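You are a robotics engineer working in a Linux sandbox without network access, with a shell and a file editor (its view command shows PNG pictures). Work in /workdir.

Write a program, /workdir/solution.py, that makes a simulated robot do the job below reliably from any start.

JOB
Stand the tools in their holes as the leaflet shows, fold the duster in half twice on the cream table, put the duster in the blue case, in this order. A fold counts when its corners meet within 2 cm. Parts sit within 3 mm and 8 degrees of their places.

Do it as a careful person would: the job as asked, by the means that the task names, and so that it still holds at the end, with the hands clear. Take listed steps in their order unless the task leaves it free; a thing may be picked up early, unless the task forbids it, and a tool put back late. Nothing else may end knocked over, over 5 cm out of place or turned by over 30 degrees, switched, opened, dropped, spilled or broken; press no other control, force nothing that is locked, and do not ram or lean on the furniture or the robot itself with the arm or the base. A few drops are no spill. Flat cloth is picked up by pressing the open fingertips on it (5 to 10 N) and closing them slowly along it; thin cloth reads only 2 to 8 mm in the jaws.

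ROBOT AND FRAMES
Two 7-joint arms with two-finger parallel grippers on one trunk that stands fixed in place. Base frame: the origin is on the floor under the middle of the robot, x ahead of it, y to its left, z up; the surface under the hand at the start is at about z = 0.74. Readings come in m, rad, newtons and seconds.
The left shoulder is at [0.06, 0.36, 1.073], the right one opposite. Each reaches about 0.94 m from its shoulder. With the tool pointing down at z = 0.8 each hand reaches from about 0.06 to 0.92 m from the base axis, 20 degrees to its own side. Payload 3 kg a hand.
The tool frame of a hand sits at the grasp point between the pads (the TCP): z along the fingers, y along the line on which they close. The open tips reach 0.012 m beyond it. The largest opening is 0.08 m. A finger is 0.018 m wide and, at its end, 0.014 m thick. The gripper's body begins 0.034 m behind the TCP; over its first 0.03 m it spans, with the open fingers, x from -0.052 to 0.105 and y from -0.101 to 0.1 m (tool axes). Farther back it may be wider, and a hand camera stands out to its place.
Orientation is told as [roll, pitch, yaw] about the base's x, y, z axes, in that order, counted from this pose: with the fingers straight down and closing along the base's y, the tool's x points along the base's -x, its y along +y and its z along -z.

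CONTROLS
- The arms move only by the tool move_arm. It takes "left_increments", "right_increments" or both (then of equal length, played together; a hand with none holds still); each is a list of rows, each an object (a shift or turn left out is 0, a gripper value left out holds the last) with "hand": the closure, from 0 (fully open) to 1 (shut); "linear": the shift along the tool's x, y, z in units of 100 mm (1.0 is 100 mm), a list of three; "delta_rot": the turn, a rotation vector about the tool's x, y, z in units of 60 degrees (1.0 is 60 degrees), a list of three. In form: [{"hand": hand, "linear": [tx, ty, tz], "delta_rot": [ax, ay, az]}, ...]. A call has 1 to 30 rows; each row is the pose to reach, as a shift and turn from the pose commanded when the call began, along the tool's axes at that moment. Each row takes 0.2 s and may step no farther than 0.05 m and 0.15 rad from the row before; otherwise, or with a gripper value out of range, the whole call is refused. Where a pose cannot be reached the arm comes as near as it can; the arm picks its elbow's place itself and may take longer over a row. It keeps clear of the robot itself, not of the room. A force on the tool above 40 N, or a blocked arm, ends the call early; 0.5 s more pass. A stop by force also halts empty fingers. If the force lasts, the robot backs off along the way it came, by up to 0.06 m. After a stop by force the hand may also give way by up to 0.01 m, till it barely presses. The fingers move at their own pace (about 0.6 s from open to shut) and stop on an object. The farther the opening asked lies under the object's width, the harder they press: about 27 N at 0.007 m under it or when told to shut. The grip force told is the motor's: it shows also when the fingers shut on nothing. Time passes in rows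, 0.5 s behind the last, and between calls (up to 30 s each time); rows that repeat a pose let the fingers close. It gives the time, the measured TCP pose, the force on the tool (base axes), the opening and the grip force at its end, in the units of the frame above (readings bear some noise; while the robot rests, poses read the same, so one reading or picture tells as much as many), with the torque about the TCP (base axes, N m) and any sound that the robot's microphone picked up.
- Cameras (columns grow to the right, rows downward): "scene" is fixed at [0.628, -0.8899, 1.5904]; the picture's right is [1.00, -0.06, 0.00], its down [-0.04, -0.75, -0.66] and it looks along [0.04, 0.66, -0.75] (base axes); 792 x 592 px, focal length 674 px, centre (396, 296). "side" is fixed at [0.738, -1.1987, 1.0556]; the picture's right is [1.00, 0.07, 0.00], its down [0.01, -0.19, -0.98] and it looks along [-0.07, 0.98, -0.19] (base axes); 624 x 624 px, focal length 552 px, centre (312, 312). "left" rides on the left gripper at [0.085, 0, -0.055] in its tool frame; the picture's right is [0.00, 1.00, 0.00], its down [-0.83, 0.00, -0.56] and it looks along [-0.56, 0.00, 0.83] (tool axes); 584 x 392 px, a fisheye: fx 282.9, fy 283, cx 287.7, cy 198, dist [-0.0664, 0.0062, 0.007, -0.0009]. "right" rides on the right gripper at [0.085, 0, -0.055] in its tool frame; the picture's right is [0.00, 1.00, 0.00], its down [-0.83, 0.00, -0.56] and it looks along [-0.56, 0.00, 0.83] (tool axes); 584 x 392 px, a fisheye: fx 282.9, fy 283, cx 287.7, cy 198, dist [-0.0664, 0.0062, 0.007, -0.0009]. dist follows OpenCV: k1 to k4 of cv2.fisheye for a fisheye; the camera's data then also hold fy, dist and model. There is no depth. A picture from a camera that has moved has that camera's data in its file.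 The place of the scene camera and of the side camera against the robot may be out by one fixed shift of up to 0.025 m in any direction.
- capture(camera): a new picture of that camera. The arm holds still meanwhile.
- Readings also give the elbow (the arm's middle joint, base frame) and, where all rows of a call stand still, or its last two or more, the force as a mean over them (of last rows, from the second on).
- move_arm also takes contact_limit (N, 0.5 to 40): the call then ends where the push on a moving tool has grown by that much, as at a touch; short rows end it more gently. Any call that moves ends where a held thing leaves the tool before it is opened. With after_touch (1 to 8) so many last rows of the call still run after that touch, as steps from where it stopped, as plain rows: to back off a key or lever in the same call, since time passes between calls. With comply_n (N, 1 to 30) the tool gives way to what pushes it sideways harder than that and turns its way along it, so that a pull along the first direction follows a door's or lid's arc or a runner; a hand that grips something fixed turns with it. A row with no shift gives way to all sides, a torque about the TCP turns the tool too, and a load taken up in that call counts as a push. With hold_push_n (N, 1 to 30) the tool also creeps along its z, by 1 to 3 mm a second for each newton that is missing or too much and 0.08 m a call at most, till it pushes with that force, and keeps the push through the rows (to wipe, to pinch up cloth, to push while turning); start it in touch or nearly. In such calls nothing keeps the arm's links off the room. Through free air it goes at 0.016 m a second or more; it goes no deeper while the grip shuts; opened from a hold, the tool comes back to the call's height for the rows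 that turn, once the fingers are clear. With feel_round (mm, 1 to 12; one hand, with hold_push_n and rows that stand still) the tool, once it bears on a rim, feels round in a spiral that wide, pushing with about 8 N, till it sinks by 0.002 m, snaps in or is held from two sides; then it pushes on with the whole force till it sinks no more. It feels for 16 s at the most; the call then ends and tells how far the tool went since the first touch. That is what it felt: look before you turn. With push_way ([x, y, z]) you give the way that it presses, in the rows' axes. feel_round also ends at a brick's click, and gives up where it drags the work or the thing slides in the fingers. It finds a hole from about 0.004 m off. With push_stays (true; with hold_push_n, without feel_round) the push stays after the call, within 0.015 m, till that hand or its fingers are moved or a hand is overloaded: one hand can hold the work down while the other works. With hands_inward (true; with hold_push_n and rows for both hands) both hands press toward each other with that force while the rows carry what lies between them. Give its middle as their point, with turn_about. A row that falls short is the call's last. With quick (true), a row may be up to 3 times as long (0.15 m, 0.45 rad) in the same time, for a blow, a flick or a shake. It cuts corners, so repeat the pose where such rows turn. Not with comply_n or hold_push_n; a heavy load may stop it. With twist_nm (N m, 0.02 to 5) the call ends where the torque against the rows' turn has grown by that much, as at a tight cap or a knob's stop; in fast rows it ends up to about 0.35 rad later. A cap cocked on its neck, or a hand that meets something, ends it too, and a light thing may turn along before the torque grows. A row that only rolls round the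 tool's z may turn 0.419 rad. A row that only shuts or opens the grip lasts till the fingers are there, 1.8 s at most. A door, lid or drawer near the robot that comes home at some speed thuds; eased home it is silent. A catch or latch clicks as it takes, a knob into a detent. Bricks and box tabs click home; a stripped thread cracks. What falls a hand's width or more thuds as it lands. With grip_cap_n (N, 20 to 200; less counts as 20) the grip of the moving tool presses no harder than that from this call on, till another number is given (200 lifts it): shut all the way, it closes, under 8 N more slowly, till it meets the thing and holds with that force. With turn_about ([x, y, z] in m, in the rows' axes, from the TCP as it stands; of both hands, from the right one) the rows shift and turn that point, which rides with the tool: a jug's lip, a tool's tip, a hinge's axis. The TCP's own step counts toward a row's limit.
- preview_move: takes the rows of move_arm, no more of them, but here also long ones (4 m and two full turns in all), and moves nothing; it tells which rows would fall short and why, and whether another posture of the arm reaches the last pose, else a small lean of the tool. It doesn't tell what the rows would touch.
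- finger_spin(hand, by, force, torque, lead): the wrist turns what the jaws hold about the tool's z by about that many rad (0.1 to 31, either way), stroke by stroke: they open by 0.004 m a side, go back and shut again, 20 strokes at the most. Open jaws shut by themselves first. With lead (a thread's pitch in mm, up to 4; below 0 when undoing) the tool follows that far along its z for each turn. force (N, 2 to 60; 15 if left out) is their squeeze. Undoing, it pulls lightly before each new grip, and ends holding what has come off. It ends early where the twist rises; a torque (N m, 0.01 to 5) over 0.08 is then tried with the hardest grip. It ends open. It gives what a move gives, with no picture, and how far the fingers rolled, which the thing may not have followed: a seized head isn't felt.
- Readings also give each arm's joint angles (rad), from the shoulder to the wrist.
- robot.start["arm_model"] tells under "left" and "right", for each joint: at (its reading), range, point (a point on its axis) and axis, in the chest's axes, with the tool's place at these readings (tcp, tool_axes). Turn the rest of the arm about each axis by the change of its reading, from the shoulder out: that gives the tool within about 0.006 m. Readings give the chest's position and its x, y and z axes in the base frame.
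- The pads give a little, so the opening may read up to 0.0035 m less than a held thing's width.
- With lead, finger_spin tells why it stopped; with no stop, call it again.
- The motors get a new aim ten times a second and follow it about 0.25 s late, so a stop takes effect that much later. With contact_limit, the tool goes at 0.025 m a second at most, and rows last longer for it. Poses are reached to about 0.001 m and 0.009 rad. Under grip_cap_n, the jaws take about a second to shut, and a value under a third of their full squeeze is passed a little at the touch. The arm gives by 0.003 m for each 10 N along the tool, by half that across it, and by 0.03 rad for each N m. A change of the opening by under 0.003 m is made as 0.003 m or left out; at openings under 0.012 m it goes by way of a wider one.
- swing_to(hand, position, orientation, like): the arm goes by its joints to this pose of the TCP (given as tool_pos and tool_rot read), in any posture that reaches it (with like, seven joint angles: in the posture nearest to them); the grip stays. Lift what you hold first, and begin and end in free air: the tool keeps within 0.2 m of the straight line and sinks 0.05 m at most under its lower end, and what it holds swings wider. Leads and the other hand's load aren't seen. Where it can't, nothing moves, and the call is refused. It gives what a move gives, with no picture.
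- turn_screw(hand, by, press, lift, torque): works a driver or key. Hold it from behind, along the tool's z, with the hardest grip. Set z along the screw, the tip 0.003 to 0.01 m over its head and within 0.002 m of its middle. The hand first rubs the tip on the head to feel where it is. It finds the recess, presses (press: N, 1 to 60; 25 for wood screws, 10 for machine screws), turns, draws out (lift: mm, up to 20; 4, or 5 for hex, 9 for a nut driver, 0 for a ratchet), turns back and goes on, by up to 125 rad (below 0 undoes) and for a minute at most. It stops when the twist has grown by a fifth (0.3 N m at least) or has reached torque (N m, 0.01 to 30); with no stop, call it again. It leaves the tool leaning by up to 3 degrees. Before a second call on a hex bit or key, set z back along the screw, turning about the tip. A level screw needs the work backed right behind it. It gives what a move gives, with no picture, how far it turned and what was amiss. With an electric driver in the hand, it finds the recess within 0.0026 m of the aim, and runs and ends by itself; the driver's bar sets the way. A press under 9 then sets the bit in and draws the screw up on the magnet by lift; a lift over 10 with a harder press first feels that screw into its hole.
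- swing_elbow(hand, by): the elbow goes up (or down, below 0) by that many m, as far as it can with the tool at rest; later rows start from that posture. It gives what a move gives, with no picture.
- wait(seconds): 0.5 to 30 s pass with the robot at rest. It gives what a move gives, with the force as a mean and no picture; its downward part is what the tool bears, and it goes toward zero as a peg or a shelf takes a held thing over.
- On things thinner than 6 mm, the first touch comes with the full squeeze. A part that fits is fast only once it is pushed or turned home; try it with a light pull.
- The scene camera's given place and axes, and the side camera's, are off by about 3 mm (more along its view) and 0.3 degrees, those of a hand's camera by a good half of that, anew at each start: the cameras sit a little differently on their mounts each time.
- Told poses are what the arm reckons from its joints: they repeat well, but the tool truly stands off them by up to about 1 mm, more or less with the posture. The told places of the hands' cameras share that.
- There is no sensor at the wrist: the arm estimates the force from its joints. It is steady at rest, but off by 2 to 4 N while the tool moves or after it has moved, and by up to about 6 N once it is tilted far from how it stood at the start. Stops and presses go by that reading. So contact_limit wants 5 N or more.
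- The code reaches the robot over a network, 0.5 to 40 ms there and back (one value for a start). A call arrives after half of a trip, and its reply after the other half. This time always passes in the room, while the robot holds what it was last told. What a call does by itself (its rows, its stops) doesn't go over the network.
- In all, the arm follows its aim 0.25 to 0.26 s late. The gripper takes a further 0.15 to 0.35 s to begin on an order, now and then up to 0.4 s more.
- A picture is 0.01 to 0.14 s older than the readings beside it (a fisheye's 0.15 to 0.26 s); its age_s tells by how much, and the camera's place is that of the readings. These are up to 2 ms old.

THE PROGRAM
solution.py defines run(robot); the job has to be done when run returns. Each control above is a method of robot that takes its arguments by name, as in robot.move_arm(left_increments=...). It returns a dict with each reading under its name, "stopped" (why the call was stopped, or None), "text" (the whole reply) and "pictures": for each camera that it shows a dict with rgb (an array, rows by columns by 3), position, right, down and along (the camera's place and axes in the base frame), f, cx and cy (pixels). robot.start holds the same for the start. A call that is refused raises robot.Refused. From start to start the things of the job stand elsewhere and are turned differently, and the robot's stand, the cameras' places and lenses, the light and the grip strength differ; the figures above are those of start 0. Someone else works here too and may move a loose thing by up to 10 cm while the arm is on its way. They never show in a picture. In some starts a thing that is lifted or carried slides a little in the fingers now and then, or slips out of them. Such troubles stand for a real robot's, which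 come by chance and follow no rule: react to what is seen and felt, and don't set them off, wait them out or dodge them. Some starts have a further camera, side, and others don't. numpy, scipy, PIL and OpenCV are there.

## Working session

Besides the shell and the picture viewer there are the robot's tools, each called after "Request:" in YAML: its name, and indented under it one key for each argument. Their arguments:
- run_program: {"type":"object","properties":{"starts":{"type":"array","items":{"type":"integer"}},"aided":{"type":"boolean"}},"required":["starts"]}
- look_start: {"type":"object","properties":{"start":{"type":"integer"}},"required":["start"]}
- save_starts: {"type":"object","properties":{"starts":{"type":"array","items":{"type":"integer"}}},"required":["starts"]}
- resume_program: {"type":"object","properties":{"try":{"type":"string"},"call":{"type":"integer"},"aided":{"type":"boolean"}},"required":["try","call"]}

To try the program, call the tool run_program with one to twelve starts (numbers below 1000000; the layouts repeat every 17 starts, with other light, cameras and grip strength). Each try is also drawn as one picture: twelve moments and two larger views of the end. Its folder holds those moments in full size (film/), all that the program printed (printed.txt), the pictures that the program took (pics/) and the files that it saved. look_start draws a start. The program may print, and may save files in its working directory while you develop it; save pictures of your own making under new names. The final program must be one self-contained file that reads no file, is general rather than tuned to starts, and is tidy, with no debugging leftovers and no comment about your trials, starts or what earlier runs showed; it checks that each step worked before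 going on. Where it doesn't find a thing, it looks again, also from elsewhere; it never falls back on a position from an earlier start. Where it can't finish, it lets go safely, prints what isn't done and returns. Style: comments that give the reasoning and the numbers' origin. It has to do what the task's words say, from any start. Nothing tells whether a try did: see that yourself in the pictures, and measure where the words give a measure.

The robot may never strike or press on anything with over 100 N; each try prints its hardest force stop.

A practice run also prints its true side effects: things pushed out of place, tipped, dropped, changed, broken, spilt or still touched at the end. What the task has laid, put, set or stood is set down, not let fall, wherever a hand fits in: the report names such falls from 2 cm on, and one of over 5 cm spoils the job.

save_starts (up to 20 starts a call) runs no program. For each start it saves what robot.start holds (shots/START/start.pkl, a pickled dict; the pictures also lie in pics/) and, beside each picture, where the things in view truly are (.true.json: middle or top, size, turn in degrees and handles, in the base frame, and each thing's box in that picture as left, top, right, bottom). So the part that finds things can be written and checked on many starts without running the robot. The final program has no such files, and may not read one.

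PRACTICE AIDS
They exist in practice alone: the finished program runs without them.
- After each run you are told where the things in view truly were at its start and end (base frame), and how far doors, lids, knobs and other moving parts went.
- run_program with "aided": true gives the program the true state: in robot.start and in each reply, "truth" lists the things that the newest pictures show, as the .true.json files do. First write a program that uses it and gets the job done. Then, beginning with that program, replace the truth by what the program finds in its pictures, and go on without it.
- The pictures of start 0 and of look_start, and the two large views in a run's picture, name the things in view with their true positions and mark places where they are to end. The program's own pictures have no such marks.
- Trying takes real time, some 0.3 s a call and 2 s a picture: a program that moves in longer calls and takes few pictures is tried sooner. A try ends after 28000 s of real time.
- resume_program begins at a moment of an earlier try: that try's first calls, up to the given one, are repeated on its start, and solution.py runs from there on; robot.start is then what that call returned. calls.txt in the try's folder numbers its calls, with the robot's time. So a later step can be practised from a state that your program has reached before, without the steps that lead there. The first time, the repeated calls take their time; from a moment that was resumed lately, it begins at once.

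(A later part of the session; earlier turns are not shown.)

```bash
cd /workdir; cat src/70_duster.py | head -420
```

```text
# ----------------------------------------------------------------------------
# Steps 2 and 3: the duster. Places are (u, v) in the table's frame, and so are yaws.
# ----------------------------------------------------------------------------

SIDE = 0.293                    # the duster's edge, measured in pictures of it lying flat
CLOTH_Z = TABLE_Z + 0.002       # the top of one layer
PINCH_OPENING = 0.06
BITE = 0.012                    # a corner is pinched this far from its edges
OVERHANG = 0.018                # so much of the folded duster stands out stiffly over the table's end
CELL = 0.002
V = dict(gather=0.046, taut=0.003, short=0.012, z=0.764, roll=10, g=0.058, land=0.014, over=0.004, roll2=30, pull_roll=15, zpull=0.80)  #DEV
CASE_ASIDE = (0.455, 0.15)      # where the case waits, between the folding place and the shirt


def across(direction):
    return np.array([-direction[1], direction[0]])


def lean_apart(spacing):
    """The wrists need 0.26 m between them, and stand 0.3 m behind the TCPs."""
    return float(np.degrees(max(0.26 - spacing, 0) / 0.6)) * 1.8


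class Outline:
    """The duster as one picture shows it, laid on a grid of the table."""

    def __init__(self, view, table, z=CLOTH_Z, up_to_v=WALL_V):
        places = table.grid((-0.1, 0.72), (-0.1, up_to_v), CELL, z)
        self.view, self.places, self.cells = view, places, table.uv(places)
        yellow = ndimage.binary_opening(view.read(view.colour('yellow'), places) > 0.5, iterations=2)
        # Seen at a slant, its sheen pales it to the hue of wood; there is none of that in the folding place.
        u, v = np.moveaxis(self.cells, -1, 0)
        blueness, wooden = view.read(view.features[1], places), view.read(view.features[0], places) > 0.32
        mask = ndimage.binary_propagation(largest_patch(yellow), mask=(
            (blueness < -0.33) & (view.read(view.clear, places) > 0.5) & (u > 0) & (u < 0.33) & (v > 0) & (v < 0.27)))
        self.mask = ndimage.binary_fill_holes(ndimage.binary_dilation(mask, iterations=3, mask=(blueness < -0.4) & ~wooden))
        self.points = self.cells[self.mask]
        self.area = len(self.points) * CELL ** 2
        if self.area < 0.004:       # the oiler shows as less than half of this, the tightest heap as more
            raise Setback('the duster is not in the picture')
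        border = max(cv2.findContours(self.mask.astype(np.uint8), cv2.RETR_LIST, cv2.CHAIN_APPROX_NONE)[0], key=len)
        self.border = border[:, 0, 1], border[:, 0, 0]
        self.rim = self.cells[self.border]

    def tip(self, direction):
        reach = self.points @ unit(direction)
        return self.points[reach > reach.max() - CELL].mean(0)

    def inward(self, tip):
        """The line that halves the cloth's angle at a tip."""
        near = self.points[np.linalg.norm(self.points - tip, axis=1) < 0.035]
        return unit(near.mean(0) - tip)

    def depth(self):
        """For each point of the duster, its distance from the rim."""
        return ndimage.distance_transform_edt(self.mask)[self.mask] * CELL

    def bluntness(self):
        """For each point of the rim, the cloth's share of its surroundings: 0.25 at a square corner."""
        disc = cv2.getStructuringElement(cv2.MORPH_ELLIPSE, (31, 31)).astype(np.float32)
        return cv2.filter2D(self.mask.astype(np.float32), -1, disc / disc.sum())[self.border]

    def corner(self, tip):
        """Where the hems meet at that tip; None unless it lies flat and square."""
        distance = np.linalg.norm(self.rim - tip, axis=1)
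        near = self.rim[(distance > 0.012) & (distance < 0.06)]
        side = (near - tip) @ across(self.inward(tip)) > 0
        if min(side.sum(), (~side).sum()) < 12:
            return None
        hems = near[side], near[~side]
        normals = np.array([np.linalg.svd(hem - hem.mean(0))[2][1] for hem in hems])
        if abs(normals[0] @ normals[1]) > 0.35:     # 20 degrees off square
            return None
        meet = np.linalg.solve(normals, [n @ hem.mean(0) for n, hem in zip(normals, hems)])
        # Blur rounds a flat corner off by up to 6 mm. The rim's cells lie half a cell inside.
        return meet - 0.7 * CELL * self.inward(tip) if span(meet, tip) < 0.011 else None

    def edges(self, sideways=False):
        """Pairs of rim points to lift the duster by, the best first. After a draw the front tip is a
        true corner, and the straight rim that runs from it a hem. The rim at the back, where the
        hands were, would only give the same lay again."""
        blunt = self.bluntness()
        sharpest = np.flatnonzero((blunt == ndimage.minimum_filter1d(blunt, 15, mode='wrap')) & (blunt < 0.38))
        picks = np.union1d(sharpest, np.arange(0, len(self.rim), 7))
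        front = self.rim[:, 1].min()
        bonus = np.isin(picks, sharpest) * np.interp(self.rim[picks, 1] - front, (0.02, 0.12), (0.07, 0.02))
        pairs = []
        for i, j in itertools.permutations(range(len(picks)), 2):
            a, b = self.rim[picks[i]], self.rim[picks[j]]
            # Nearer than 0.185 m the wrists would meet; aslant the other way the arms would cross.
            if 0.185 < span(a, b) < SIDE + 0.02 and -100 < azimuth(b - a) < 45:
                beside = (self.rim - a) @ across(unit(b - a))
                side = 1 if beside.max() < -beside.min() else -1
                outward = side * across(unit(b - a))
                worth = (0.5 * span(a, b) + bonus[i] + bonus[j] - 2 * min((side * beside).max(), 0.04)
                         - 0.15 * max(outward[1], 0) - 0.03 * outward[1] - 0.001 * max(azimuth(b - a) - 15, 0)
                         + 0.3 * sideways * (abs(outward[0]) > 0.9))
                pairs.append((worth, a, b, outward))
        return [pair[1:] for pair in sorted(pairs, key=lambda pair: -pair[0])]

    def rim_at(self, place, outward):
        """The duster's outermost point in the lane that a finger sweeps through the place."""
        offsets = self.points - place
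        lane = offsets[(abs(offsets @ across(outward)) < 0.005) & (abs(offsets @ outward) < 0.06)]
        return place + outward * (lane @ outward).max() if len(lane) else place

    def front_corner(self, way):
        """Of the duster lying square with the table: its front corner towards +u (way 1) or -u (-1)."""
        near = self.points[np.linalg.norm(self.points - self.tip((way, -1)), axis=1) < 0.04]
        return np.array([way * np.percentile(way * near[:, 0], 97), np.percentile(near[:, 1], 3)]) + (way * CELL / 2, -CELL / 2)

    def box(self):
        """Middle and sides (along u, along v) of the smallest rectangle round the duster."""
        middle, sides, angle = cv2.minAreaRect(self.rim.astype(np.float32))
        return np.array(middle), np.array(sides if abs(wrap(angle, 0, 180)) < 45 else sides[::-1]) + CELL


class DusterStep:
    def __init__(self, bench):
        self.bench, self.table = bench, bench.table
        self.left, self.right = bench.left, bench.right
        self.home = Case(*bench.case.centre[:2], bench.case.yaw)
        self.tried = []     # places where the hand came up empty
        self.last_area = 0  # of the duster before the last round of spreading

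    # -- looking and taking hold

    def axes(self, yaw, lean=0.0, roll=0.0):
        return pose(self.table.yaw + yaw, lean, roll)

    def yaw_of(self, arm):
        return wrap(split(arm.R)[1] - self.table.yaw)

    def look(self, u, v, z=1.08, height=CLOTH_Z):
        view = self.bench.look(self.table.point(u, v - 0.04, z), self.table.yaw + 90)
        outline = Outline(view, self.table, height)
        self.dev('look area %.2f' % (outline.area / SIDE ** 2))  #DEV
        return outline

    def find(self, u, v):
        """Looks where the duster should be, then all over the table, and again from over its middle."""
        for place in ((u, v), (0.15, 0.2), (0.45, 0.2), (0.15, 0.45)):
            try:
                outline = self.look(*place, 1.12)
            except Setback:
                continue
            middle = outline.points.mean(0)
            return outline if span(middle, place) < 0.12 else self.look(*np.clip(middle, 0.05, (0.55, 0.4)), 1.12)
        raise Setback('the duster was not found')

    def dev(self, *a):  #DEV
        T = TRUTH.get('duster'); C = T and np.c_[self.table.uv(T['own_corners']), np.array(T['own_corners'])[:, 2] - TABLE_Z]  #DEV
        log('[%.0f p%d]' % (self.right.time, dev_note.n), *a, T and np.round(C * 1000).astype(int).tolist(), 'w %.4f %.4f' % (self.left.width, self.right.width), 'elb %.2f %.2f' % (self.left.elbow[2], self.right.elbow[2]))  #DEV

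    def off_walls(self, places):
        """By how much places are too near the case for the open fingers (0.045 m), or the table's edges."""
        case = self.bench.case
        xy = abs(Table(case.centre, case.yaw).uv(self.table.point(*places.T))) - CASE_HALF
        return np.maximum(0.05 - abs(xy.max(1)), 0) + np.maximum(0.03 - places.min(1), 0)

    def bare(self, places):
        """Whether fingertips may be set down there: on the table, and clear of the block and the case."""
        u, v = np.transpose(places)
        return (u > 0.003) & (v > 0.003) & (v < 0.285) & (u < self.table.uv(self.bench.case.centre)[0] - CASE_HALF[0] - 0.015)

    def untried(self, places):
        return np.all([np.linalg.norm(places - place, axis=1) > 0.025 for place in self.tried + [(9, 9)]], axis=0)

    def plan_touch(self, arm, place, yaws, opening, lean=0):
        """The hand's pose with its open fingertips on the table at the place, for the best of the
        yaws; it leans more than asked only to reach. None if there is no room or reach."""
        bench, best = self.bench, (-np.inf, None)
        for (rank, yaw), more in itertools.product(enumerate(yaws), (0, 10, -10, 20, -20, 30)):
            R = self.axes(yaw, lean + more)
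            p = self.table.point(*place) - TIP * R[:, 2]
            if arm.yaw_free(split(R)[1], p) and arm.reaches(p, R) and arm.reaches(p + 0.05 * UP, R):
                room = min(hand_clearance(p, R, opening, bench.case.standing()), bench.room(p, R), 0.015)
                worth = 1e4 * room - 5 * rank - abs(more)
                if room > 0.003 and worth > best[0] and abs(lean + more) <= 30:
                    best = worth, (p, R)
        return best[1]

    def hover(self, arm, touch, opening):
        if touch is None:
            raise Setback(f'the {arm.side} hand cannot get at the duster')
        p, R = touch
        self.bench.travel(arm, at(p, TABLE_Z + 0.06), R, opening)
        arm.raise_elbow()
        arm.go(to(at(p, TABLE_Z + 0.04), R, rows=2))    # the fingertips are still over the rim's height

    def holds(self, arm):
        return 0.0008 < arm.width < 0.016       # a pinch of one layer reads 0.002, a handful up to 0.012

    def check_held(self, *arms):
        for arm in arms:
            if not self.holds(arm):
                raise Setback(f'the {arm.side} hand does not hold the duster')

    def grab(self, outline):
        """A handful from the middle of a heap. At the back the fingers close along
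        the wooden block's length, so that they cannot take that as well."""
        arm, places = self.right, outline.points
        place = places[(outline.depth() - 2 * self.off_walls(places) + self.untried(places)).argmax()]
        self.tried.append(place)
        yaws = (90, 75, 105, 270) if place[1] > 0.26 else (90, 60, 120, 30, 150, 0, 180)
        self.hover(arm, self.plan_touch(arm, place, yaws, 0.064), 0.064)
        arm.attempt(to(at(arm.p, TABLE_Z + 0.018), rows=5), contact_limit=6)
        arm.attempt(to(opening=0.0), to(), to())
        self.dev('grab', place, arm.p[2])  #DEV
        self.check_held(arm)

    def pinch(self, arm, outline, touch, inward, opening=PINCH_OPENING):
        """Sets the open fingertips down and closes them slowly. On cloth they press with 7 N, as the
        task says. Astride a corner they slide on the bare table, where they judder from 4 N on.
        If the cloth was only pushed along, they try again a little farther in."""
        self.hover(arm, touch, opening)
        p, R = touch
        for _ in range(3):
            for limit in (6, 9):    # the force reading may jump by 6 N as the arm sets off
                arm.attempt(to(at(p, TABLE_Z + 0.005), R, rows=12), contact_limit=limit)
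                if arm.p[2] < TABLE_Z + 0.03:
                    break
            z0 = arm.p[2]  #DEV
            fingertips = [self.table.uv(p + way * (opening / 2 + 0.006) * R[:, 1]) for way in (-1, 1)]
            on_cloth = any(np.linalg.norm(outline.points - tip, axis=1).min() < 0.005 for tip in fingertips)
            for force in (7 if on_cloth else 2, 2, 1):
                closing = [to(opening=w) for w in np.arange(arm.width - 0.004, 0.011, -0.004)]
                if arm.attempt(to(), *closing, to(opening=0.0, rows=3),
                               hold_push_n=force, push_way=(arm.R.T @ -UP).tolist()):
                    break
            self.dev('pinch', arm.side, self.table.uv(p + TIP * R[:, 2]), 'yaw %.0f' % self.yaw_of(arm), 'touch %.4f' % z0, on_cloth, force)  #DEV
            if arm.width > 0.0013:
                break
            p = p + 0.005 * heading(self.table.yaw + azimuth(inward))
            arm.go(to(arm.p + 0.003 * UP, opening=0.015, rows=3), to(arm.p + 0.025 * UP, rows=2),
                   to(at(p, arm.p[2] + 0.025), R, opening, rows=3))
        self.check_held(arm)

    def let_go(self, *arms):
        together({arm: [to(opening=max(0.04, arm.width), rows=4), to(arm.p + 0.03 * UP, rows=2),
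                        to(at(arm.p, max(arm.p[2] + 0.04, TRAVEL_Z - 0.03)), opening=MAX_OPENING)] for arm in arms})

    def move(self, arm, *stations, step=0.045):
        """One hand through stations (u, v, z, yaw), leaning as its reach asks for."""
        goals = [to(self.table.point(u, v, z), self.axes(yaw)) for u, v, z, yaw in stations]
        arm.go(*(to(p, arm.leant(p, R)) for p, R, _ in arm.plan(goals, step)), step=step + 0.001)

    def step_aside(self, arm):
        """Out of the other arm's way and its pictures."""
        u, v, z, yaw = (0.5, -0.03, 1.0, 110) if arm is self.right else (-0.17, 0.42, 1.1, -30)
        p = self.table.point(u, v, z)
        self.bench.travel(arm, p, arm.leant(p, self.axes(yaw)))
        arm.unwind()

    def carry(self, spacing, *stations, step=0.045, must_arrive=True):
        """Both hands, spacing apart along u and cameras outside, through stations (u of their middle,
        v, z, roll). Before the table only the left one rolls: its palm would meet the right shoulder."""
        goals, lean = {self.left: [], self.right: []}, max(lean_apart(spacing), 5)
        for u, v, z, roll in stations:
            goals[self.left].append(to(self.table.point(u - spacing / 2, v, z), self.axes(0, lean + 5, roll)))
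            goals[self.right].append(to(self.table.point(u + spacing / 2, v, z), self.axes(180, lean - 5, -max(roll, 0))))
        arrived = together(goals, step)
        log('Q', stations[-1], self.left.joints.round(1), self.right.joints.round(1), 'w %.4f %.4f' % (self.left.width, self.right.width))  #DEV
        self.check_held(self.left, self.right)
        if must_arrive and not arrived:
            raise Setback('the hands did not get where they should')

    # -- making room

    def make_room(self):
        """The heap goes to the back, and the case to where the heap lay, with its strip at the back."""
        arm = self.right
        for _ in range(6):
            outline = self.find(0.36, 0.2)
            if np.mean((outline.points[:, 0] > 0.29) & (outline.points[:, 1] < 0.36)) < 0.03 \
                    and np.mean(outline.points[:, 1] < 0.3) < 0.03:
                return slide_case(self.bench, Case(*self.table.point(*CASE_ASIDE)[:2], self.table.yaw))
            try:
                self.grab(outline)
                self.move(arm, (*self.table.uv(arm.p), 1.17, 70), (0.11, 0.49, 1.15, 80))
                arm.wait(1)
                self.move(arm, (0.11, 0.49, 0.95, 80), (0.13, 0.46, 0.79, 80), step=0.025)
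            except Setback as setback:
                log('SETBACK', setback)  #DEV
            self.let_go(arm)
        raise Setback('the duster could not be moved out of the way')

    # -- spreading

    def pull_out(self, outline):
        """One hand lets a heap hang and draws it out along u, long enough for two hands. It takes
        the sharpest tip that has bare table round it, else a handful."""
        arm, rim = self.right, outline.rim
        worth = (np.linalg.norm(rim - outline.points.mean(0), axis=1) - outline.bluntness()
                 - 10 * self.off_walls(rim) - (rim[:, 1] > 0.26) - ~self.untried(rim))
        if worth.max() > -0.4:
            tip = rim[worth.argmax()]
            inward = outline.inward(tip)
            self.tried.append(tip)
            yaws = azimuth(inward) + np.array([0, 180, 20, 200, -20, 160])
            self.pinch(arm, outline, self.plan_touch(arm, tip + BITE * inward, yaws, PINCH_OPENING), inward)
        else:
            self.grab(outline)
        self.lay_out(arm)

    def lay_out(self, arm):
        yaw, start, end = (90, 0.12, 0.30) if arm is self.right else (0, 0.2, 0.04)
        self.move(arm, (*self.table.uv(arm.p), max(arm.p[2], 1.1), self.yaw_of(arm)), (start, 0.15, 1.15, yaw))
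        self.check_held(arm)
        self.move(arm, (start, 0.15, 0.93, yaw), (end, 0.15, 0.79, yaw), step=0.035)
        self.let_go(arm)
        self.tried = []

    def take_edge(self, outline):
        """Both hands pinch the best edge near its ends, across it, with one fingertip on the cloth:
        this takes only the top layer. Returns whether it seems a whole hem; None if no edge will do."""
        # A flap along one side stays in the jaws round after round; lifted by a side edge, it falls open.
        stuck = 0.65 * SIDE ** 2 < outline.area < min(self.last_area + 0.05 * SIDE ** 2, 0.9 * SIDE ** 2)
        self.last_area = 0 if stuck else outline.area
        opening = min(V['gather'] + 0.012, MAX_OPENING)
        for a, b, outward in outline.edges(stuck):
            corners = outline.corner(a), outline.corner(b)
            whole = all(c is not None for c in corners) and abs(span(*corners) - SIDE) < 0.014
            a, b = corners if whole else (a, b)
            along, bite = unit(b - a), BITE if whole else BITE + 0.004
            # The less the fingers gather, the less a corner is tucked under when it is let go.
            places = np.array([outline.rim_at(place, outward) + (opening / 2 - V['gather']) * outward
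                               for place in (a + bite * along, b - bite * along)])
            fingertips = np.vstack([places + reach * outward for reach in (-opening / 2 - 0.01, opening / 2 - 0.005)])
            if not (self.bare(fingertips).all() and self.untried(places).all()):
                continue
            touches = [self.plan_touch(arm, place, [azimuth(way * along)], opening, lean_apart(span(*places)))
                       for arm, place, way in zip((self.left, self.right), places, (1, -1))]
            if all(touches):
                break
        else:
            return None
        log('edge', a, b, whole, '%.3f' % span(a, b), 'stuck' * stuck, V['gather'])  #DEV
        self.step_aside(self.right)
        for arm, place, touch in zip((self.left, self.right), places, touches):
            try:
                self.pinch(arm, outline, touch, -outward, opening)
            except Setback:
                self.tried.append(place)
                raise
        return whole

    def draw_on(self, spacing, u):
        """Both hands hang the duster before the table's front edge and begin to draw it onto
        the top. The edge smooths out the lower corners, which would land tucked under."""
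        self.carry(spacing, (u, 0.15, 0.93, 0), (u, 0.09, 1.06, 0))
        # Where the robot stands close to the table, its own shoulder may cut this part short.
        self.carry(spacing, (u, 0.04, 1.06, -40), (u, -0.04, 1.05, -50), (u, -0.04, 0.92, -50), step=0.03,
                   must_arrive=False)
        self.carry(spacing, (u, 0.04, 0.88, -35), (u, 0.13, 0.83, 0), step=0.02)

    def lay_down(self, spacing, u):
        self.carry(spacing, (u, 0.325, 0.79, 15), step=0.025)
        self.let_go(self.left, self.right)
        self.step_aside(self.left)
        self.tried = []

    def spread_and_fold(self):
        """One round of spreading; True if it went on into the first fold."""
        outline = self.find(0.17, 0.19)
        whole = self.take_edge(outline)
        if whole is None:
            self.pull_out(outline)
            return False
        spacing = span(self.left.p, self.right.p)
        if whole and self.fold_once(spacing + V['taut']):
            return True
        self.draw_on(spacing - 0.004, 0.175)
        self.lay_down(spacing - 0.004, 0.175)
        return False

    # -- folding

    def lower_corners(self, up_to_v):
        """The corners that lie on the table, each in the picture of the hand over it."""
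        corners = []
        for arm, way in ((self.left, -1), (self.right, 1)):
            view = self.bench.view(arm)
            # The left camera is not calibrated, but it has the table's corner to measure from.
            table = (arm is self.left and fit_table([view], self.table)) or self.table
            arm is self.left and log('Lframe', self.table.uv(table.corner), table.yaw - self.table.yaw)  #DEV
            outline = Outline(view, table, CLOTH_Z, up_to_v)
            corners.append(outline.corner(outline.tip((way, -1))))
        self.dev('lower', corners)  #DEV
        return corners

    def fold_once(self, spacing):
        """Draws the duster, held by two corners, onto the table and lays these back on the others. It
        ends as a strip along u that stands out over the table's end. False if it did not lie flat."""
        left, right = self.left, self.right
        u = SIDE / 2 - OVERHANG + 0.014     # the part that stands out pulls the rest that much after it
        for _ in range(3):
            self.draw_on(spacing, u)
            self.carry(spacing, (u, 0.345, 0.85, 0), (u, 0.25, 0.865, 0), step=0.02)
            near, far = self.lower_corners(0.21)
            if far is None or far[1] > 0.15:
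                return False
            error = far[0] - (SIDE - OVERHANG)
            if abs(error) < 0.008 and near is not None and abs(span(near, far) - SIDE) < 0.014:
                break
            u -= 0.7 * error
        else:
            return False
        self.lay_back(near, far, spacing)
        return True

    def lay_back(self, near, far, spacing):
        left, right = self.left, self.right
        along = unit(far - near)
        for stations, step in ((((0.07, 0.80), (0.04, 0.778)), 0.012), (((V['short'], V['z']),), 0.007)):
            together({arm: [to(self.table.point(*((near + far - way * spacing * along) / 2 + short * across(along)), z),
                               self.axes(90 - 90 * way, 5 + 5 * way, V['roll'] * way)) for short, z in stations]
                      for arm, way in ((left, 1), (right, -1))}, step)
```

```bash
cd /workdir; sed -n 420,500p src/70_duster.py; cat dev/lib.py dev/m8.py dev/m11.py dev/m12.py dev/state.py; cat var.sh sm.sh lg.sh; cat rs.py ed.py
```

```text
                      for arm, way in ((left, 1), (right, -1))}, step)
        self.check_held(left, right)
        self.let_go(left, right)
        self.step_aside(left)

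    def recover(self):
        """After a setback: what is still held is laid down on the table, and both hands are cleared."""
        left, right = self.left, self.right
        holder = next((arm for arm in (right, left) if self.holds(arm) and arm.p[2] > TABLE_Z + 0.03), None)
        for arm in (right, left):
            if arm is not holder:
                self.let_go(arm)
                self.step_aside(arm)
        if holder:
            self.lay_out(holder)
            self.step_aside(holder)

    def tips_at(self, u, v, z, roll, opening=None, rows=1, yaw=90):
        """A goal for the right hand's fingertips; they close in the plane of the second fold."""
        R = self.axes(yaw, 0, roll * np.sign(yaw))
        return to(self.table.point(u, v, z) - TIP * R[:, 2], R, opening, rows)

    def scoop(self, v, yaw=90):
        """Takes all layers where they stand out over the table's end, one finger coming from below.
        A pinch from above would get only the upper one."""
        arm = self.right
        self.bench.travel(arm, *self.tips_at(-0.008, v, 0.79, -35, MAX_OPENING, yaw=yaw)[:3])
        arm.go(*(self.tips_at(u, v, z, -35, opening, rows, yaw) for u, z, opening, rows in (
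            (-0.008, 0.77, None, 1), (-0.004, 0.746, None, 4), (0.003, 0.746, None, 2), (0.003, 0.746, 0.0, 5))))
        self.dev('scoop', v)  #DEV
        self.check_held(arm)

    def fold_again(self, outline):
        """Lays the end that stands out on the far one. The new crease is to stand out in its turn,
        so the strip is first pulled that far. The hand stays low and rolls forward early,
        so that the corners beside it droop the way they are to lie."""
        arm = self.right
        u, v = outline.front_corner(-1)
        grip = V['g']
        self.scoop(v + grip)
        arm.go(self.tips_at(-0.01, v + grip, 0.775, -20), step=0.015)
        pull = -0.13
        for _ in range(3):
            arm.go(self.tips_at(pull, v + grip, V['zpull'], V['pull_roll']), self.tips_at(-0.04, v + grip, 0.81, max(V['pull_roll'], 10)), step=0.015)
            end, side = Outline(self.bench.view(arm), self.table, CLOTH_Z + 0.005).front_corner(1)
            self.dev('far end', end, side, pull, u)  #DEV
            too_far = end - (SIDE / 2 - OVERHANG - 0.003)
            if too_far < 0.006:
                break
            pull -= too_far
        end, side = end + u - V['land'], side + grip
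        arm.go(self.tips_at(end - 0.04, side, 0.805, V['roll2']), self.tips_at(end + V['over'], side, 0.79, V['roll2']),
               self.tips_at(end, side, 0.766, 22, rows=6), step=0.012)
        self.check_held(arm)
        arm.go(self.tips_at(end, side, 0.766, 22, 0.03, rows=5), self.tips_at(end + 0.012, side, 0.785, 15, rows=3),
               self.tips_at(end + 0.012, side, 0.87, 0, MAX_OPENING), step=0.025)

    # -- putting it into the case

    def put_away(self, outline):
        """Takes all four layers at the crease and tows the duster, lying flat, round and over the
        case's wall. Lifted by one point it would collapse."""
        arm, table, bench = self.right, self.table, self.bench
        inside = table.uv(bench.case.point(0, INSIDE_Y))
        self.scoop(np.median(outline.points[outline.points[:, 0] < 0.03, 1]), -90)
        # The duster turns about a point 0.09 m behind the grip, which is steered onto the case's middle line.
        pivot, course, goals = table.uv(arm.p) + (0.09, 0), 180.0, []
        while pivot[0] + 0.09 < inside[0] + 0.043 or course > 45:
            steer = np.clip(azimuth((0.08, inside[1] - pivot[1])) - course, -7, 7)
            course += steer
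            pivot += heading(course)[:2] * (0.004 if abs(steer) == 7 else 0.012)
            u, v = pivot + 0.09 * heading(course)[:2]
            z = np.interp(u - inside[0], (-0.2, -0.13, -0.03, 0.043), (0.775, 0.805, 0.805, 0.768))
            goals.append(to(table.point(u, v, z), self.axes(course + 90, 0, 15)))
        bench.view(arm); self.dev('tow')  #DEV
        arm.go(*goals)
        bench.view(arm); self.dev('towed')  #DEV
        self.check_held(arm)
        arm.attempt(to(opening=0.024, rows=4), to(arm.p + 0.01 * table.U + 0.015 * UP, rows=2),
                    to(at(arm.p + 0.01 * table.U, TRAVEL_Z), opening=MAX_OPENING))
def corners(D):
    C=np.array(TRUTH['duster']['own_corners']);return np.c_[D.table.uv(C),C[:,2]-TABLE_Z]
def result(D,tag,o=None):
    C=corners(D)*1000;d=np.linalg.norm(C[:,None]-C,axis=2);k=np.lexsort((C[:,2],C[:,0]>C[:,0].mean())) if d.max()>150 else np.argsort(C[:,2])
    box=''
    if o is not None: m,s=o.box();box='box %s %s fill %.2f'%(np.round(m*1000),np.round(s*1000),o.area/s.prod())
    dd=np.sort(d[np.triu_indices(4,1)]).round();xy=np.linalg.norm(C[:,None,:2]-C[:,:2],axis=2).max()
    log('RESULT',tag,'p%d'%dev_note.n,'t %.0f'%D.right.time,np.round(C[k]).astype(int).tolist(),box,'pairs %s'%dd[:2] if d.max()>150 else 'max %.0f xy %.0f'%(dd[-1],xy))
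def side(D,u,v,tag,yaw=90):
    try: D.bench.look(D.table.point(u,v,0.82),D.table.yaw+yaw,25);result(D,tag)
    except Setback as e: log('side',e)

def corners(D):
    C=np.array(TRUTH['duster']['own_corners']);return np.c_[D.table.uv(C),C[:,2]-TABLE_Z]
def result(D,tag,o):
    C=corners(D);m,s=o.box();d=np.linalg.norm(C[:,None]-C,axis=2)*1000
    log('RESULT',tag,'p%d'%dev_note.n,'t %.0f'%D.right.time,np.round(C*1000).astype(int).tolist(),'box',np.round(m*1000),np.round(s*1000),'fill %.2f'%(o.area/s.prod()),'d',np.sort(d[np.triu_indices(4,1)]).round().tolist())
    return s
def run(robot):
    b,D,tag=start(robot)
    if tag=='tools': D.make_room();mark(b,'room',D.home)
    while b.right.time<1200:
        try:
            log('ROUND %.0f'%b.right.time)
            if not D.spread_and_fold(): continue
            mark(b,'fold1',D.home)
            o=D.look(0.13,0.18,1.02);s=result(D,'fold1',o)
            if not(0.27<s[0]<0.32 and 0.13<s[1]<0.175): continue
            D.fold_again(o);mark(b,'fold2',D.home)
            o=D.look(0.07,0.18,0.98,0.748);s=result(D,'fold2',o)
            if s.max()>0.18: continue
            D.put_away(o)
            o=D.look(*D.table.uv(b.case.point(0,INSIDE_Y)),1.0,0.752);result(D,'case',o)
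            slide_case(b,D.home)
            o=D.look(*D.table.uv(b.case.point(0,INSIDE_Y)),1.0,0.752);result(D,'home',o)
            return
        except Setback as e:
            log('SETBACK',e)
            if 'not found' in str(e): return
            try: D.recover()
            except Setback as e: log('SETBACK2',e)
def run(robot):
    b,D,tag=start(robot);L,R,tb=D.left,D.right,D.table
    spacing=span(L.p,R.p);near,far=D.lower_corners(0.21);D.lay_back(near,far,spacing)
    o=D.look(0.13,0.18,1.02);result(D,'fold1',o);side(D,0.25,-0.01,'far');side(D,0.03,0.0,'near')
    for way in (1,-1):
        u,v=o.front_corner(way);u-=way*0.012
        u=max(u,0.002)
        b.travel(R,*D.tips_at(u-way*0.02,v+0.08,0.78,0,0.0,yaw=180 if way>0 else 135)[:3])
        Rr=R.R;P=lambda u,v,z:to(tb.point(u,v,z+TIP),Rr)
        R.go(P(u-way*0.02,v+0.08,0.752),P(u-way*0.017,v+0.07,0.746),P(u,v-0.015,0.746),P(u,v-0.02,0.78),step=0.006)
    R.go(to(at(R.p,0.85),opening=0.08))
    o=D.look(0.13,0.18,1.02);result(D,'ironed',o);side(D,0.25,-0.01,'far');side(D,0.03,0.0,'near')
    D.fold_again(o)
    o=D.look(0.07,0.18,0.98,0.748);result(D,'fold2',o);side(D,0.1,-0.01,'front');side(D,0.24,0.08,'end',160)
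    u,v=o.front_corner(1)
    b.travel(R,tb.point(u-0.02,v+0.02,0.80),D.axes(135),0.0);R.attempt(to(at(R.p,0.758),rows=10),to(rows=3));R.go(to(at(R.p,0.80),rows=5),to(at(R.p,0.85),opening=0.08))
    o=D.look(0.07,0.18,0.98,0.748);result(D,'patted',o);side(D,0.1,-0.01,'front')
def run(robot):
    V.update(VAR);b,D,tag=start(robot);L,R,tb=D.left,D.right,D.table
    spacing=span(L.p,R.p)+0.004;near,far=D.lower_corners(0.21);along=unit(far-near);log('VAR',VAR)
    def both(path,step,inset=0,opening=None,**o): return together({arm:[to(tb.point(*((near+far-way*(spacing-2*inset)*along)/2+short*across(along)),z),D.axes(90-90*way,5+5*way,roll*way),opening) for short,z,roll in path] for arm,way in ((L,1),(R,-1))},step,**o)
    both(V['path'],0.012)
    together({a:[to(opening=0.06),to(),to(a.p+0.03*UP,rows=2)] for a in (L,R)});b.view(R);result(D,'released')
    for inset in V['insets']:
        both(((0.008,0.79,0),),0.02,inset,0.0);both(((0.008,0.775,0),(0.008+V['drag'],0.758,0),(0.008+V['drag'],0.7555,0)),0.003,inset);log('F',L.force,R.force,L.p[2],R.p[2]);R.wait(V['hold'])
        both(((0.008+V['drag'],0.79,0),),0.01,inset);b.view(R);result(D,'pressed')
    both(((0.01,0.86,0),),0.04,0,0.08);side(D,0.36,0.11,'far',170);D.step_aside(L)
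    o=D.look(0.13,0.18,1.02);result(D,'fold1',o);D.fold_again(o)
    o=D.look(0.07,0.18,0.98,0.748);result(D,'fold2',o);side(D,0.24,0.1,'end',170)

STATE=None
def mark(b,tag,home=None):
    c=lambda x:x and [float(x.centre[0]),float(x.centre[1]),float(x.yaw)]
    t=lambda x:[float(x.corner[0]),float(x.corner[1]),float(x.yaw)]
    b.right.wait(0.5)
    log('STATE',tag,repr(dict(time=float(b.right.time),table=t(b.table),leaflet=b.leaflet and t(b.leaflet.frame),case=c(b.case),home=c(home),mount=b.mount['right'].round(5).tolist(),
        tint={k:None if v is None else [float(x) for x in v] for k,v in b.tint.items()})))
def start(robot):
    b=Bench(robot)
    if STATE:
        S=min(STATE,key=lambda s:abs(s['time']-robot.start['time']));b.table=Table(S['table'][:2],S['table'][2]);b.leaflet=S['leaflet'] and Leaflet(S['leaflet'][:2],S['leaflet'][2]);b.case=Case(*S['case'])
        b.mount['right']=np.array(S['mount']);b.tint={k:None if v is None else np.array(v,np.float32) for k,v in S['tint'].items()}
        D=DusterStep(b)
        if S['home']: D.home=Case(*S['home'])
        return b,D,S['tag']
    v=b.survey();b.find_case(v);b.calibrate();ToolStep(b).run();D=DusterStep(b);mark(b,'tools',D.home);return b,D,'tools'
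#!/bin/bash
# var.sh MAIN 'dict(...)'
cd /workdir; python rs.py $1 room 044_start86:623.1 044_start92:587.3 044_start89:680.4 >/dev/null; echo "VAR=$2" >> solution.py
#!/bin/bash
# sm.sh RUN START...: one line per round
r=$1; shift; for s in "$@"; do echo "== $s"; ./lg.sh $r $s 330 | grep -E 'ROUND|SETBACK|RESULT|^edge|look area' | sed -E 's/(RESULT \w+) (p[0-9]+) t [0-9]+ .*box \[.*\] (\[.*\]) fill (\S+) d \[.*, (\S+), (\S+)\]/\1 \3 \4 max \6/; s/\[\[.*//; s/\[[0-9]+ (p[0-9]+)\] look area/\1/; s/edge \[.*\] /e /; s/SETBACK the/!/; s/ROUND/@/; s/(hand|arm) does not hold the duster/lost/; s/RESULT //' | tr '\n' ' ' | tr '@' '\n' | sed 's/  */ /g' | uniq -f2 | head -${N:-20}; echo; done
#!/bin/bash
# lg.sh RUN START [width]: the log after the tools
awk '/^STATE tools/{f=1;next} f||!h' h=$(grep -c '^STATE tools' runs/$1_start$2/log.txt) runs/$1_start$2/log.txt | grep -v -E '^STATE|^case fit' | sed -E 's/ +/ /g; s/stopped in row [0-9]+ \([a-z]+ hand\): //; s/; the commanded.*//; s/time: [0-9.]+$//; /^(left|right)_/d' | cut -c1-${3:-200}
"""rs.py MAIN TAG TRY[:time]...: builds solution.py to resume with the last STATE TAG of each TRY before that time"""
import sys,re,os
main,tag=sys.argv[1:3];states=[]
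for a in sys.argv[3:]:
    tr,*t=a.split(':');S=[eval(l.split(' ',2)[2]) for l in open(f'runs/{tr}/log.txt') if l.startswith(f'STATE {tag} ')]
    S=[s for s in S if not t or s['time']<float(t[0])+1][-1];S['tag']=tag;S['time']=float(t[0]) if t else S['time'];states.append(S)
    print(tr,[l[:30].strip() for l in open(f'runs/{tr}/calls.txt') if any(abs(float(x)-S['time'])<0.06 for x in re.findall(r'\d+\.\d+',l[:40]))])
os.system(f'./build.sh "dev/lib.py {main}"');s=open('solution.py').read().replace('STATE=None','STATE='+repr(states));open('solution.py','w').write(s)
def sub(f,a,b):
    f='/workdir/'+f;s=open(f).read();assert s.count(a)==1,(f,a,s.count(a));open(f,'w').write(s.replace(a,b))
def between(f,a,b,new):
    """replace from the start of a up to (not including) b; b None = end of file"""
    f='/workdir/'+f;s=open(f).read();assert s.count(a)==1,(f,a,s.count(a));i=s.index(a);j=len(s) if b is None else s.index(b,i+1);open(f,'w').write(s[:i]+new+s[j:])
```

```bash
cd /workdir; cat src/10_motion.py src/20_view.py
```

```text
import pickle  #DEV
import itertools

import cv2
import numpy as np
from scipy import ndimage, optimize
from scipy.spatial.transform import Rotation

_log = open('log.txt', 'w')  #DEV
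np.set_printoptions(precision=4, suppress=True, linewidth=200)  #DEV
def log(*a): _log.write(' '.join(str(x) for x in a) + '\n'); _log.flush()  #DEV

# ----------------------------------------------------------------------------
# Geometry. Lengths are in m, angles in degrees, points in the base frame.
# ----------------------------------------------------------------------------

UP = np.array([0.0, 0.0, 1.0])
TABLE_Z = 0.74                                  # from the task
TOOL_DOWN = np.diag([-1.0, 1.0, -1.0])          # the tool's axes at [0, 0, 0]
SHOULDER = {'left': np.array([0.06, 0.36, 1.073]),
            'right': np.array([0.06, -0.36, 1.073])}
HAND_CAMERA = np.array([0.085, 0.0, -0.055])    # in the tool frame
MAX_OPENING = 0.08
TIP = 0.012                                     # fingertips beyond the TCP


class Setback(Exception):
    """A step did not work; the caller looks again and repeats it."""


def unit(v):
    v = np.asarray(v, float)
    return v / max(np.linalg.norm(v), 1e-12)


def at(p, z):
    """The point over or under p at height z."""
    return np.array([p[0], p[1], z])


def level(v):
    return at(v, 0.0)


def span(a, b):
    """Distance seen from above."""
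    return float(np.hypot(a[0] - b[0], a[1] - b[1]))


def heading(angle):
    return np.array([np.cos(np.radians(angle)), np.sin(np.radians(angle)), 0.0])


def azimuth(v):
    return float(np.degrees(np.arctan2(v[1], v[0])))


def wrap(angle, about=0.0, period=360.0):
    return (angle - about + period / 2) % period - period / 2 + about


def turn(axis, angle):
    return Rotation.from_rotvec(np.asarray(axis, float) * np.radians(angle)).as_matrix()


def angle_between(A, B):
    return float(np.degrees(Rotation.from_matrix(A.T @ B).magnitude()))


def pose(yaw, lean=0.0, roll=0.0):
    """Fingers down with the camera looking towards yaw; then leant so that they point
    that way (about the line on which they close), and rolled so that they point to the left."""
    return turn(heading(yaw), roll) @ turn(heading(yaw - 90), lean) @ turn(UP, yaw) @ TOOL_DOWN


def split(R):
    """The inverse of pose: the lean as a rotation vector in degrees, and the yaw."""
    axis = np.cross(-UP, R[:, 2])
    lean = np.degrees(np.arctan2(np.linalg.norm(axis), -R[2, 2]))
    upright = turn(unit(axis), -lean) @ R
    return unit(axis) * lean, azimuth(-upright[:, 0])


# ----------------------------------------------------------------------------
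# Moving the arms
# ----------------------------------------------------------------------------

class Arm:
    """One arm. Moves are planned from the measured pose, so that what a stop or
    a push has left between the commanded and the true pose does not add up."""

    def __init__(self, robot, side):
        self.robot, self.side, self.shoulder = robot, side, SHOULDER[side]
        self.mirror = 1 if side == 'right' else -1      # the left arm is the right one's mirror image
        self.other = None

    def read(self, reply):
        side = self.side
        self.p = np.array(reply[side + '_tool_pos'])
        self.R = Rotation.from_euler('xyz', reply[side + '_tool_rot']).as_matrix() @ TOOL_DOWN
        self.width = reply[side + '_width']
        self.force = np.array(reply[side + '_ft_force'])
        self.joints = np.array(reply[side + '_joint angles'])
        self.stopped = reply['stopped']
        self.text = reply['text']
        self.time = reply['time']  #DEV
        self.elbow = np.array(reply[side + '_elbow'])  #DEV

    def note(self, reply):
        self.read(reply)
        self.other.read(reply)

    def bearing(self, p):
        return azimuth(np.asarray(p) - self.shoulder)

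    def wrist_turn(self, yaw, p):
        """The yaw against the arm's own direction. By arm_model the last joint
        allows -119 to 209 degrees of it; the angle is wrapped in the gap."""
        return wrap(self.mirror * (yaw - self.bearing(p)), 45.0)

    def yaw_free(self, yaw, p):
        return -100.0 <= self.wrist_turn(yaw, p) <= 190.0

    def stretch(self, p, R):
        """The wrist's distance from the shoulder. By arm_model the wrist lies 0.207 m
        behind the TCP and 0.088 m beside it, and the elbow allows 0.212 to 0.719 m."""
        d = np.asarray(p) - 0.207 * R[:, 2] - self.shoulder
        along = d @ R[:, 2]
        return np.hypot(along, np.linalg.norm(d - along * R[:, 2]) - 0.088)

    def reaches(self, p, R):
        return 0.23 < self.stretch(p, R) < 0.704      # with some reserve at both ends

    def leant(self, p, R):
        """R, leant away from the shoulder or towards it as little as it takes to reach p."""
        axis = np.cross(heading(self.bearing(p)), UP) * (1 if self.stretch(p, R) > 0.5 else -1)
        for lean in range(61):
            if self.reaches(p, turn(axis, lean) @ R):
                break
        return turn(axis, lean) @ R

    def leg(self, start, goal, step, count=1):
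        """Rows (place, axes, opening) from one pose to the next. Lean and yaw are
        blended apart, so the wrist never turns through the gap in its range."""
        (p0, R0), (p1, R1, opening) = start[:2], goal
        p1 = p0 if p1 is None else np.asarray(p1, float)
        R1 = R0 if R1 is None else R1
        (lean0, yaw0), (lean1, yaw1) = split(R0), split(R1)
        spin = wrap(yaw1 - yaw0)
        if abs(spin) > 20:
            spin = (self.mirror * (self.wrist_turn(yaw1, p1) - self.wrist_turn(yaw0, p0))
                    + wrap(self.bearing(p1) - self.bearing(p0)))
        # A row may turn by 8.6 degrees and shift by 0.05 m at most.
        count = max(count, int(np.ceil(np.linalg.norm(p1 - p0) / step)),
                    int(np.ceil((abs(spin) + np.linalg.norm(lean1 - lean0)) / 8.0)))
        rows = []
        for s in np.arange(1, count + 1) / count:
            lean = Rotation.from_rotvec(lean0 + s * (lean1 - lean0), degrees=True).as_matrix()
            rows.append((p0 + s * (p1 - p0), lean @ pose(yaw0 + s * spin), opening))
        return rows

    def plan(self, goals, step):
        rows = [(self.p, self.R)]
        for goal in goals:
            rows += self.leg(rows[-1], goal[:3], step, goal[3])
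        return rows[1:]

    def increments(self, rows, start):
        p0, R0 = start[:2]
        out = []
        for p, R, opening in rows:
            row = {'linear': (R0.T @ (p - p0) / 0.1).tolist(),
                   'delta_rot': (Rotation.from_matrix(R0.T @ R).as_rotvec(degrees=True) / 60).tolist()}
            if opening is not None:
                row['hand'] = float(np.clip(1 - opening / MAX_OPENING, 0, 1))
            out.append(row)
        return out

    def go(self, *goals, step=0.045, **options):
        """Through the goals in turn (see to); a Setback unless the last is reached."""
        if not play({self: self.plan(goals, step)}, **options):
            raise Setback(f'the {self.side} arm did not get where it should')

    def attempt(self, *goals, step=0.045, **options):
        """The same for moves that may end at a touch: True if they ran through."""
        return play({self: self.plan(goals, step)}, **options)

    def swing(self, p, R):
        """By the joints, into the plain posture with the elbow up."""
        like = [np.radians(self.mirror * self.bearing(p)), 0.3, 0, 2.2, 0, 0.7,
                -np.radians(self.wrist_turn(split(R)[1], p))]
        angles = Rotation.from_matrix(R @ TOOL_DOWN).as_euler('xyz')
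        try:
            self.note(self.robot.swing_to(hand=self.side, position=[float(x) for x in p],
                                          orientation=[float(x) for x in angles],
                                          like=[float(x) for x in like]))
        except self.robot.Refused as refusal:
            raise Setback(f'the {self.side} arm cannot swing: {refusal}')
        log(f'[{self.time:.0f}] swing', self.side, self.p, self.joints, self.stopped)  #DEV

    def unwind(self):
        """The arm picks its posture row by row, and over many moves it may wind itself up."""
        if abs(self.joints[2]) > 0.7 or abs(self.joints[4]) > 0.7:
            self.swing(self.p, self.R)

    def raise_elbow(self):
        """The arm picks its elbow's place itself and lets it sag to the side over time."""
        try:
            self.note(self.robot.swing_elbow(hand=self.side, by=0.3))
        except self.robot.Refused:
            pass    # it is as high as it gets

    def wait(self, seconds):
        self.note(self.robot.wait(seconds=seconds))

    def picture(self):
        """A hand camera's picture is up to 0.26 s old, so the arm settles first."""
        self.wait(0.5)
        reply = self.robot.capture(camera=self.side)
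        dev_note(self, reply)  #DEV
        return reply['pictures'][self.side]


def to(p=None, R=None, opening=None, rows=1):
    """A goal: place, axes and opening (None keeps each), in at least so many rows."""
    return p, R, opening, rows


def play(plans, **options):
    """Sends rows of one or both arms, 30 to a call. True if all were reached."""
    arms = list(plans)
    count = len(plans[arms[0]])
    starts = {arm: (arm.p, arm.R) for arm in arms}
    for first in range(0, count, 30):
        parts = {arm: plans[arm][first:first + 30] for arm in arms}
        rows = {arm.side + '_increments': arm.increments(parts[arm], starts[arm]) for arm in arms}
        try:
            arms[0].note(arms[0].robot.move_arm(**rows, **options))
        except arms[0].robot.Refused as refusal:
            raise Setback(f'a move was refused: {refusal}')
        starts = {arm: parts[arm][-1] for arm in arms}
        for arm in arms:
            off = np.linalg.norm(arm.p - starts[arm][0])
            short = off > 0.012 or angle_between(arm.R, starts[arm][1]) > 6
            if (short and not options) or (arm.stopped and 'contact_limit' not in options): log(f'[{arm.time:.0f}] !', arm.side, 'p', arm.p, 'off', arm.p - starts[arm][0], 'ang %.1f' % angle_between(arm.R, starts[arm][1]), 'q', arm.joints, 'F', arm.force, ' '.join(l for l in arm.text.split('\n') if 'short' in l)[:200] if not arm.stopped else arm.stopped[:160])  #DEV
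            if arm.stopped or (short and 'hold_push_n' not in options):
                return False
    return True


def together(goals, step=0.045, **options):
    """Both arms through their goals, leg by leg in step. True if all were reached."""
    plans = {arm: [(arm.p, arm.R)] for arm in goals}
    for legs in zip(*goals.values()):
        legs = dict(zip(goals, legs))
        count = max(len(arm.leg(plans[arm][-1], g[:3], step, g[3])) for arm, g in legs.items())
        for arm, g in legs.items():
            plans[arm] += arm.leg(plans[arm][-1], g[:3], step, count)
    return play({arm: rows[1:] for arm, rows in plans.items()}, **options)


TRUTH = {}  #DEV
def dev_note(arm, reply):  #DEV
    T = {t['name']: t for t in reply.get('truth', [])}; TRUTH.update(T)  #DEV
    dev_note.n = getattr(dev_note, 'n', 0) + 1  #DEV
    pickle.dump((reply['pictures'][arm.side], T, arm.p, arm.R), open('p%03d.pkl' % dev_note.n, 'wb'))  #DEV
dev_note.n = 0  #DEV


# ----------------------------------------------------------------------------
# Pictures
# ----------------------------------------------------------------------------

# Colours as measured in hand-camera pictures: ln(red/green) and ln(blue/green)
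# against the table's, which cancels cast and shading, and ln(brightness) against
# the table's. Each is (lowest, highest, softness of these bounds).
ANY = (-9, 9, 1)
COLOURS = {
    'table': ((-0.03, 0.04, 0.02), (-0.07, 0.06, 0.03), (-0.7, 9, 0.1)),
    'paper': ((-0.03, 0.0, 0.015), (0.065, 0.11, 0.015), (-0.35, 9, 0.1)),
    'yellow': ((0.06, 0.32, 0.04), (-3, -0.56, 0.07), ANY),
    'brass': ((0.07, 0.27, 0.04), (-0.85, -0.44, 0.06), (-1.1, 9, 0.2)),
    'wood': ((0.19, 0.32, 0.03), (-0.6, -0.33, 0.05), ANY),
    'block': ((0.11, 0.2, 0.02), (-0.36, -0.2, 0.04), (-0.9, 9, 0.2)),
    'steel': ((-0.03, 0.16, 0.04), (-0.3, 0.03, 0.06), (-1.0, 9, 0.2)),
    'dark': ((-0.06, 0.08, 0.04), (-0.08, 0.16, 0.06), (-2.2, -1.1, 0.15)),
    'red': ((0.7, 9, 0.15), (-0.6, 0.5, 0.1), ANY),
    'green': ((-9, -0.55, 0.12), (-1.2, -0.25, 0.1), ANY),
    'blue': ((-1.2, -0.2, 0.04), (0.33, 9, 0.05), ANY),
    'foam': ((-0.13, 0.02, 0.03), (0.08, 0.26, 0.04), (-9, -0.6, 0.12)),
}


class View:
    """A picture of a hand's camera (a fisheye), with the camera's place."""

    def __init__(self, picture, opening=MAX_OPENING, mount=np.zeros(6), tint=None):
        self.picture = picture
        self.rgb = picture['rgb'].astype(np.float32)
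        self.correct(mount)
        self.clear = self._clear_of_hand(opening)
        smooth = cv2.GaussianBlur(self.rgb, (0, 0), 0.7) + 4    # the 4 tames grain in the dark
        self.ln = np.log(smooth)
        ratio, brightness = self.ln[..., [0, 2]] - self.ln[..., [1]], smooth.mean(-1)
        clear = self.clear > 0
        if tint is None:    # in a view from high up most of what is bright is the table
            tint = np.median(ratio[clear & (brightness > 0.7 * np.percentile(brightness[clear], 95))], 0)
        self.tint, ratio = tint, ratio - tint
        # The exposure changes from picture to picture; the table is the yardstick.
        table = clear & (abs(ratio[..., 0]) < 0.04) & (abs(ratio[..., 1]) < 0.08)
        white = np.percentile(brightness[table], 80) if table.sum() > 1500 else 0
        white = max(white, np.percentile(brightness[clear], 80))
        self.features = ratio[..., 0], ratio[..., 1], np.log(brightness / white)
        self._maps = {}

    def _clear_of_hand(self, opening):
        """1 where neither the fingers, the palm nor the lens's black rim show."""
        rows, columns = self.rgb.shape[:2]
        ray = self.ray(np.dstack(np.meshgrid(np.arange(columns), np.arange(rows)))) @ self.axes
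        tilt = np.radians(34)   # the camera looks this far from the tool's z towards the fingers
        inward = ray[..., 1] * np.cos(tilt) + ray[..., 2] * np.sin(tilt)
        ahead = ray[..., 2] * np.cos(tilt) - ray[..., 1] * np.sin(tilt)
        hidden = ray[..., 2] < np.cos(np.radians(60))
        for face in (0.011, 0.0, -0.011):
            length = (HAND_CAMERA[0] - face) / np.maximum(inward, 1e-6)
            out, z = abs(length * ray[..., 0]) - opening / 2, HAND_CAMERA[2] + length * ahead
            hidden |= (z < TIP + 0.003) & (out > -0.004) & (out < 0.02 + 0.7 * (TIP - z))
        return (~hidden & (z > -0.023)).astype(np.float32)

    def colour(self, name):
        """Per pixel, from 0 to 1, how well it fits one of COLOURS."""
        if name not in self._maps:
            beyond = sum((np.maximum(np.maximum(low - f, f - high), 0) / soft) ** 2
                         for f, (low, high, soft) in zip(self.features, COLOURS[name]))
            self._maps[name] = (np.exp(-beyond / 2) * self.clear).astype(np.float32)
        return self._maps[name]

    def correct(self, mount):
        """Applies the mount's error: a shift (m) and a turn (rad) in the camera's axes."""
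        axes = np.array([self.picture[k] for k in ('right', 'down', 'along')], float).T
        self.position = np.asarray(self.picture['position'], float) + axes @ mount[:3]
        self.axes = axes @ Rotation.from_rotvec(mount[3:]).as_matrix()

    def _bend(self, angle):
        k, a2 = self.picture['dist'], angle * angle
        return angle * (1 + a2 * (k[0] + a2 * (k[1] + a2 * (k[2] + a2 * k[3]))))

    def pixel(self, points):
        c = self.picture
        d = (np.asarray(points, float) - self.position) @ self.axes
        r = np.hypot(d[..., 0], d[..., 1]) + 1e-12
        scale = self._bend(np.minimum(np.arctan2(r, d[..., 2]), 1.4)) / r
        return np.stack([c['cx'] + c['f'] * scale * d[..., 0],
                         c['cy'] + c['fy'] * scale * d[..., 1]], -1)

    def ray(self, pixels):
        c = self.picture
        xy = (np.asarray(pixels, float) - [c['cx'], c['cy']]) / [c['f'], c['fy']]
        r = np.linalg.norm(xy, axis=-1, keepdims=True) + 1e-12
        table = np.linspace(0, 1.4, 200)
        angle = np.interp(r, self._bend(table), table)
        return np.concatenate([xy / r * np.sin(angle), np.cos(angle)], -1) @ self.axes.T

    def on_plane(self, pixels, z):
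        ray = self.ray(pixels)
        return self.position + ray * ((z - self.position[2]) / ray[..., 2])[..., None]

    def sample(self, image, pixels):
        """Bilinear values of an image of the picture's size, 0 outside it."""
        flat = np.asarray(pixels, np.float32).reshape(-1, 2)
        rows = np.resize(flat, (-(-len(flat) // 1024), 1024, 2))    # remap limits a side's length
        values = cv2.remap(image, rows, None, cv2.INTER_LINEAR)
        return values.reshape(-1, *image.shape[2:])[:len(flat)].reshape(
            np.shape(pixels)[:-1] + image.shape[2:])

    def read(self, image, points):
        return self.sample(image, self.pixel(points))
```

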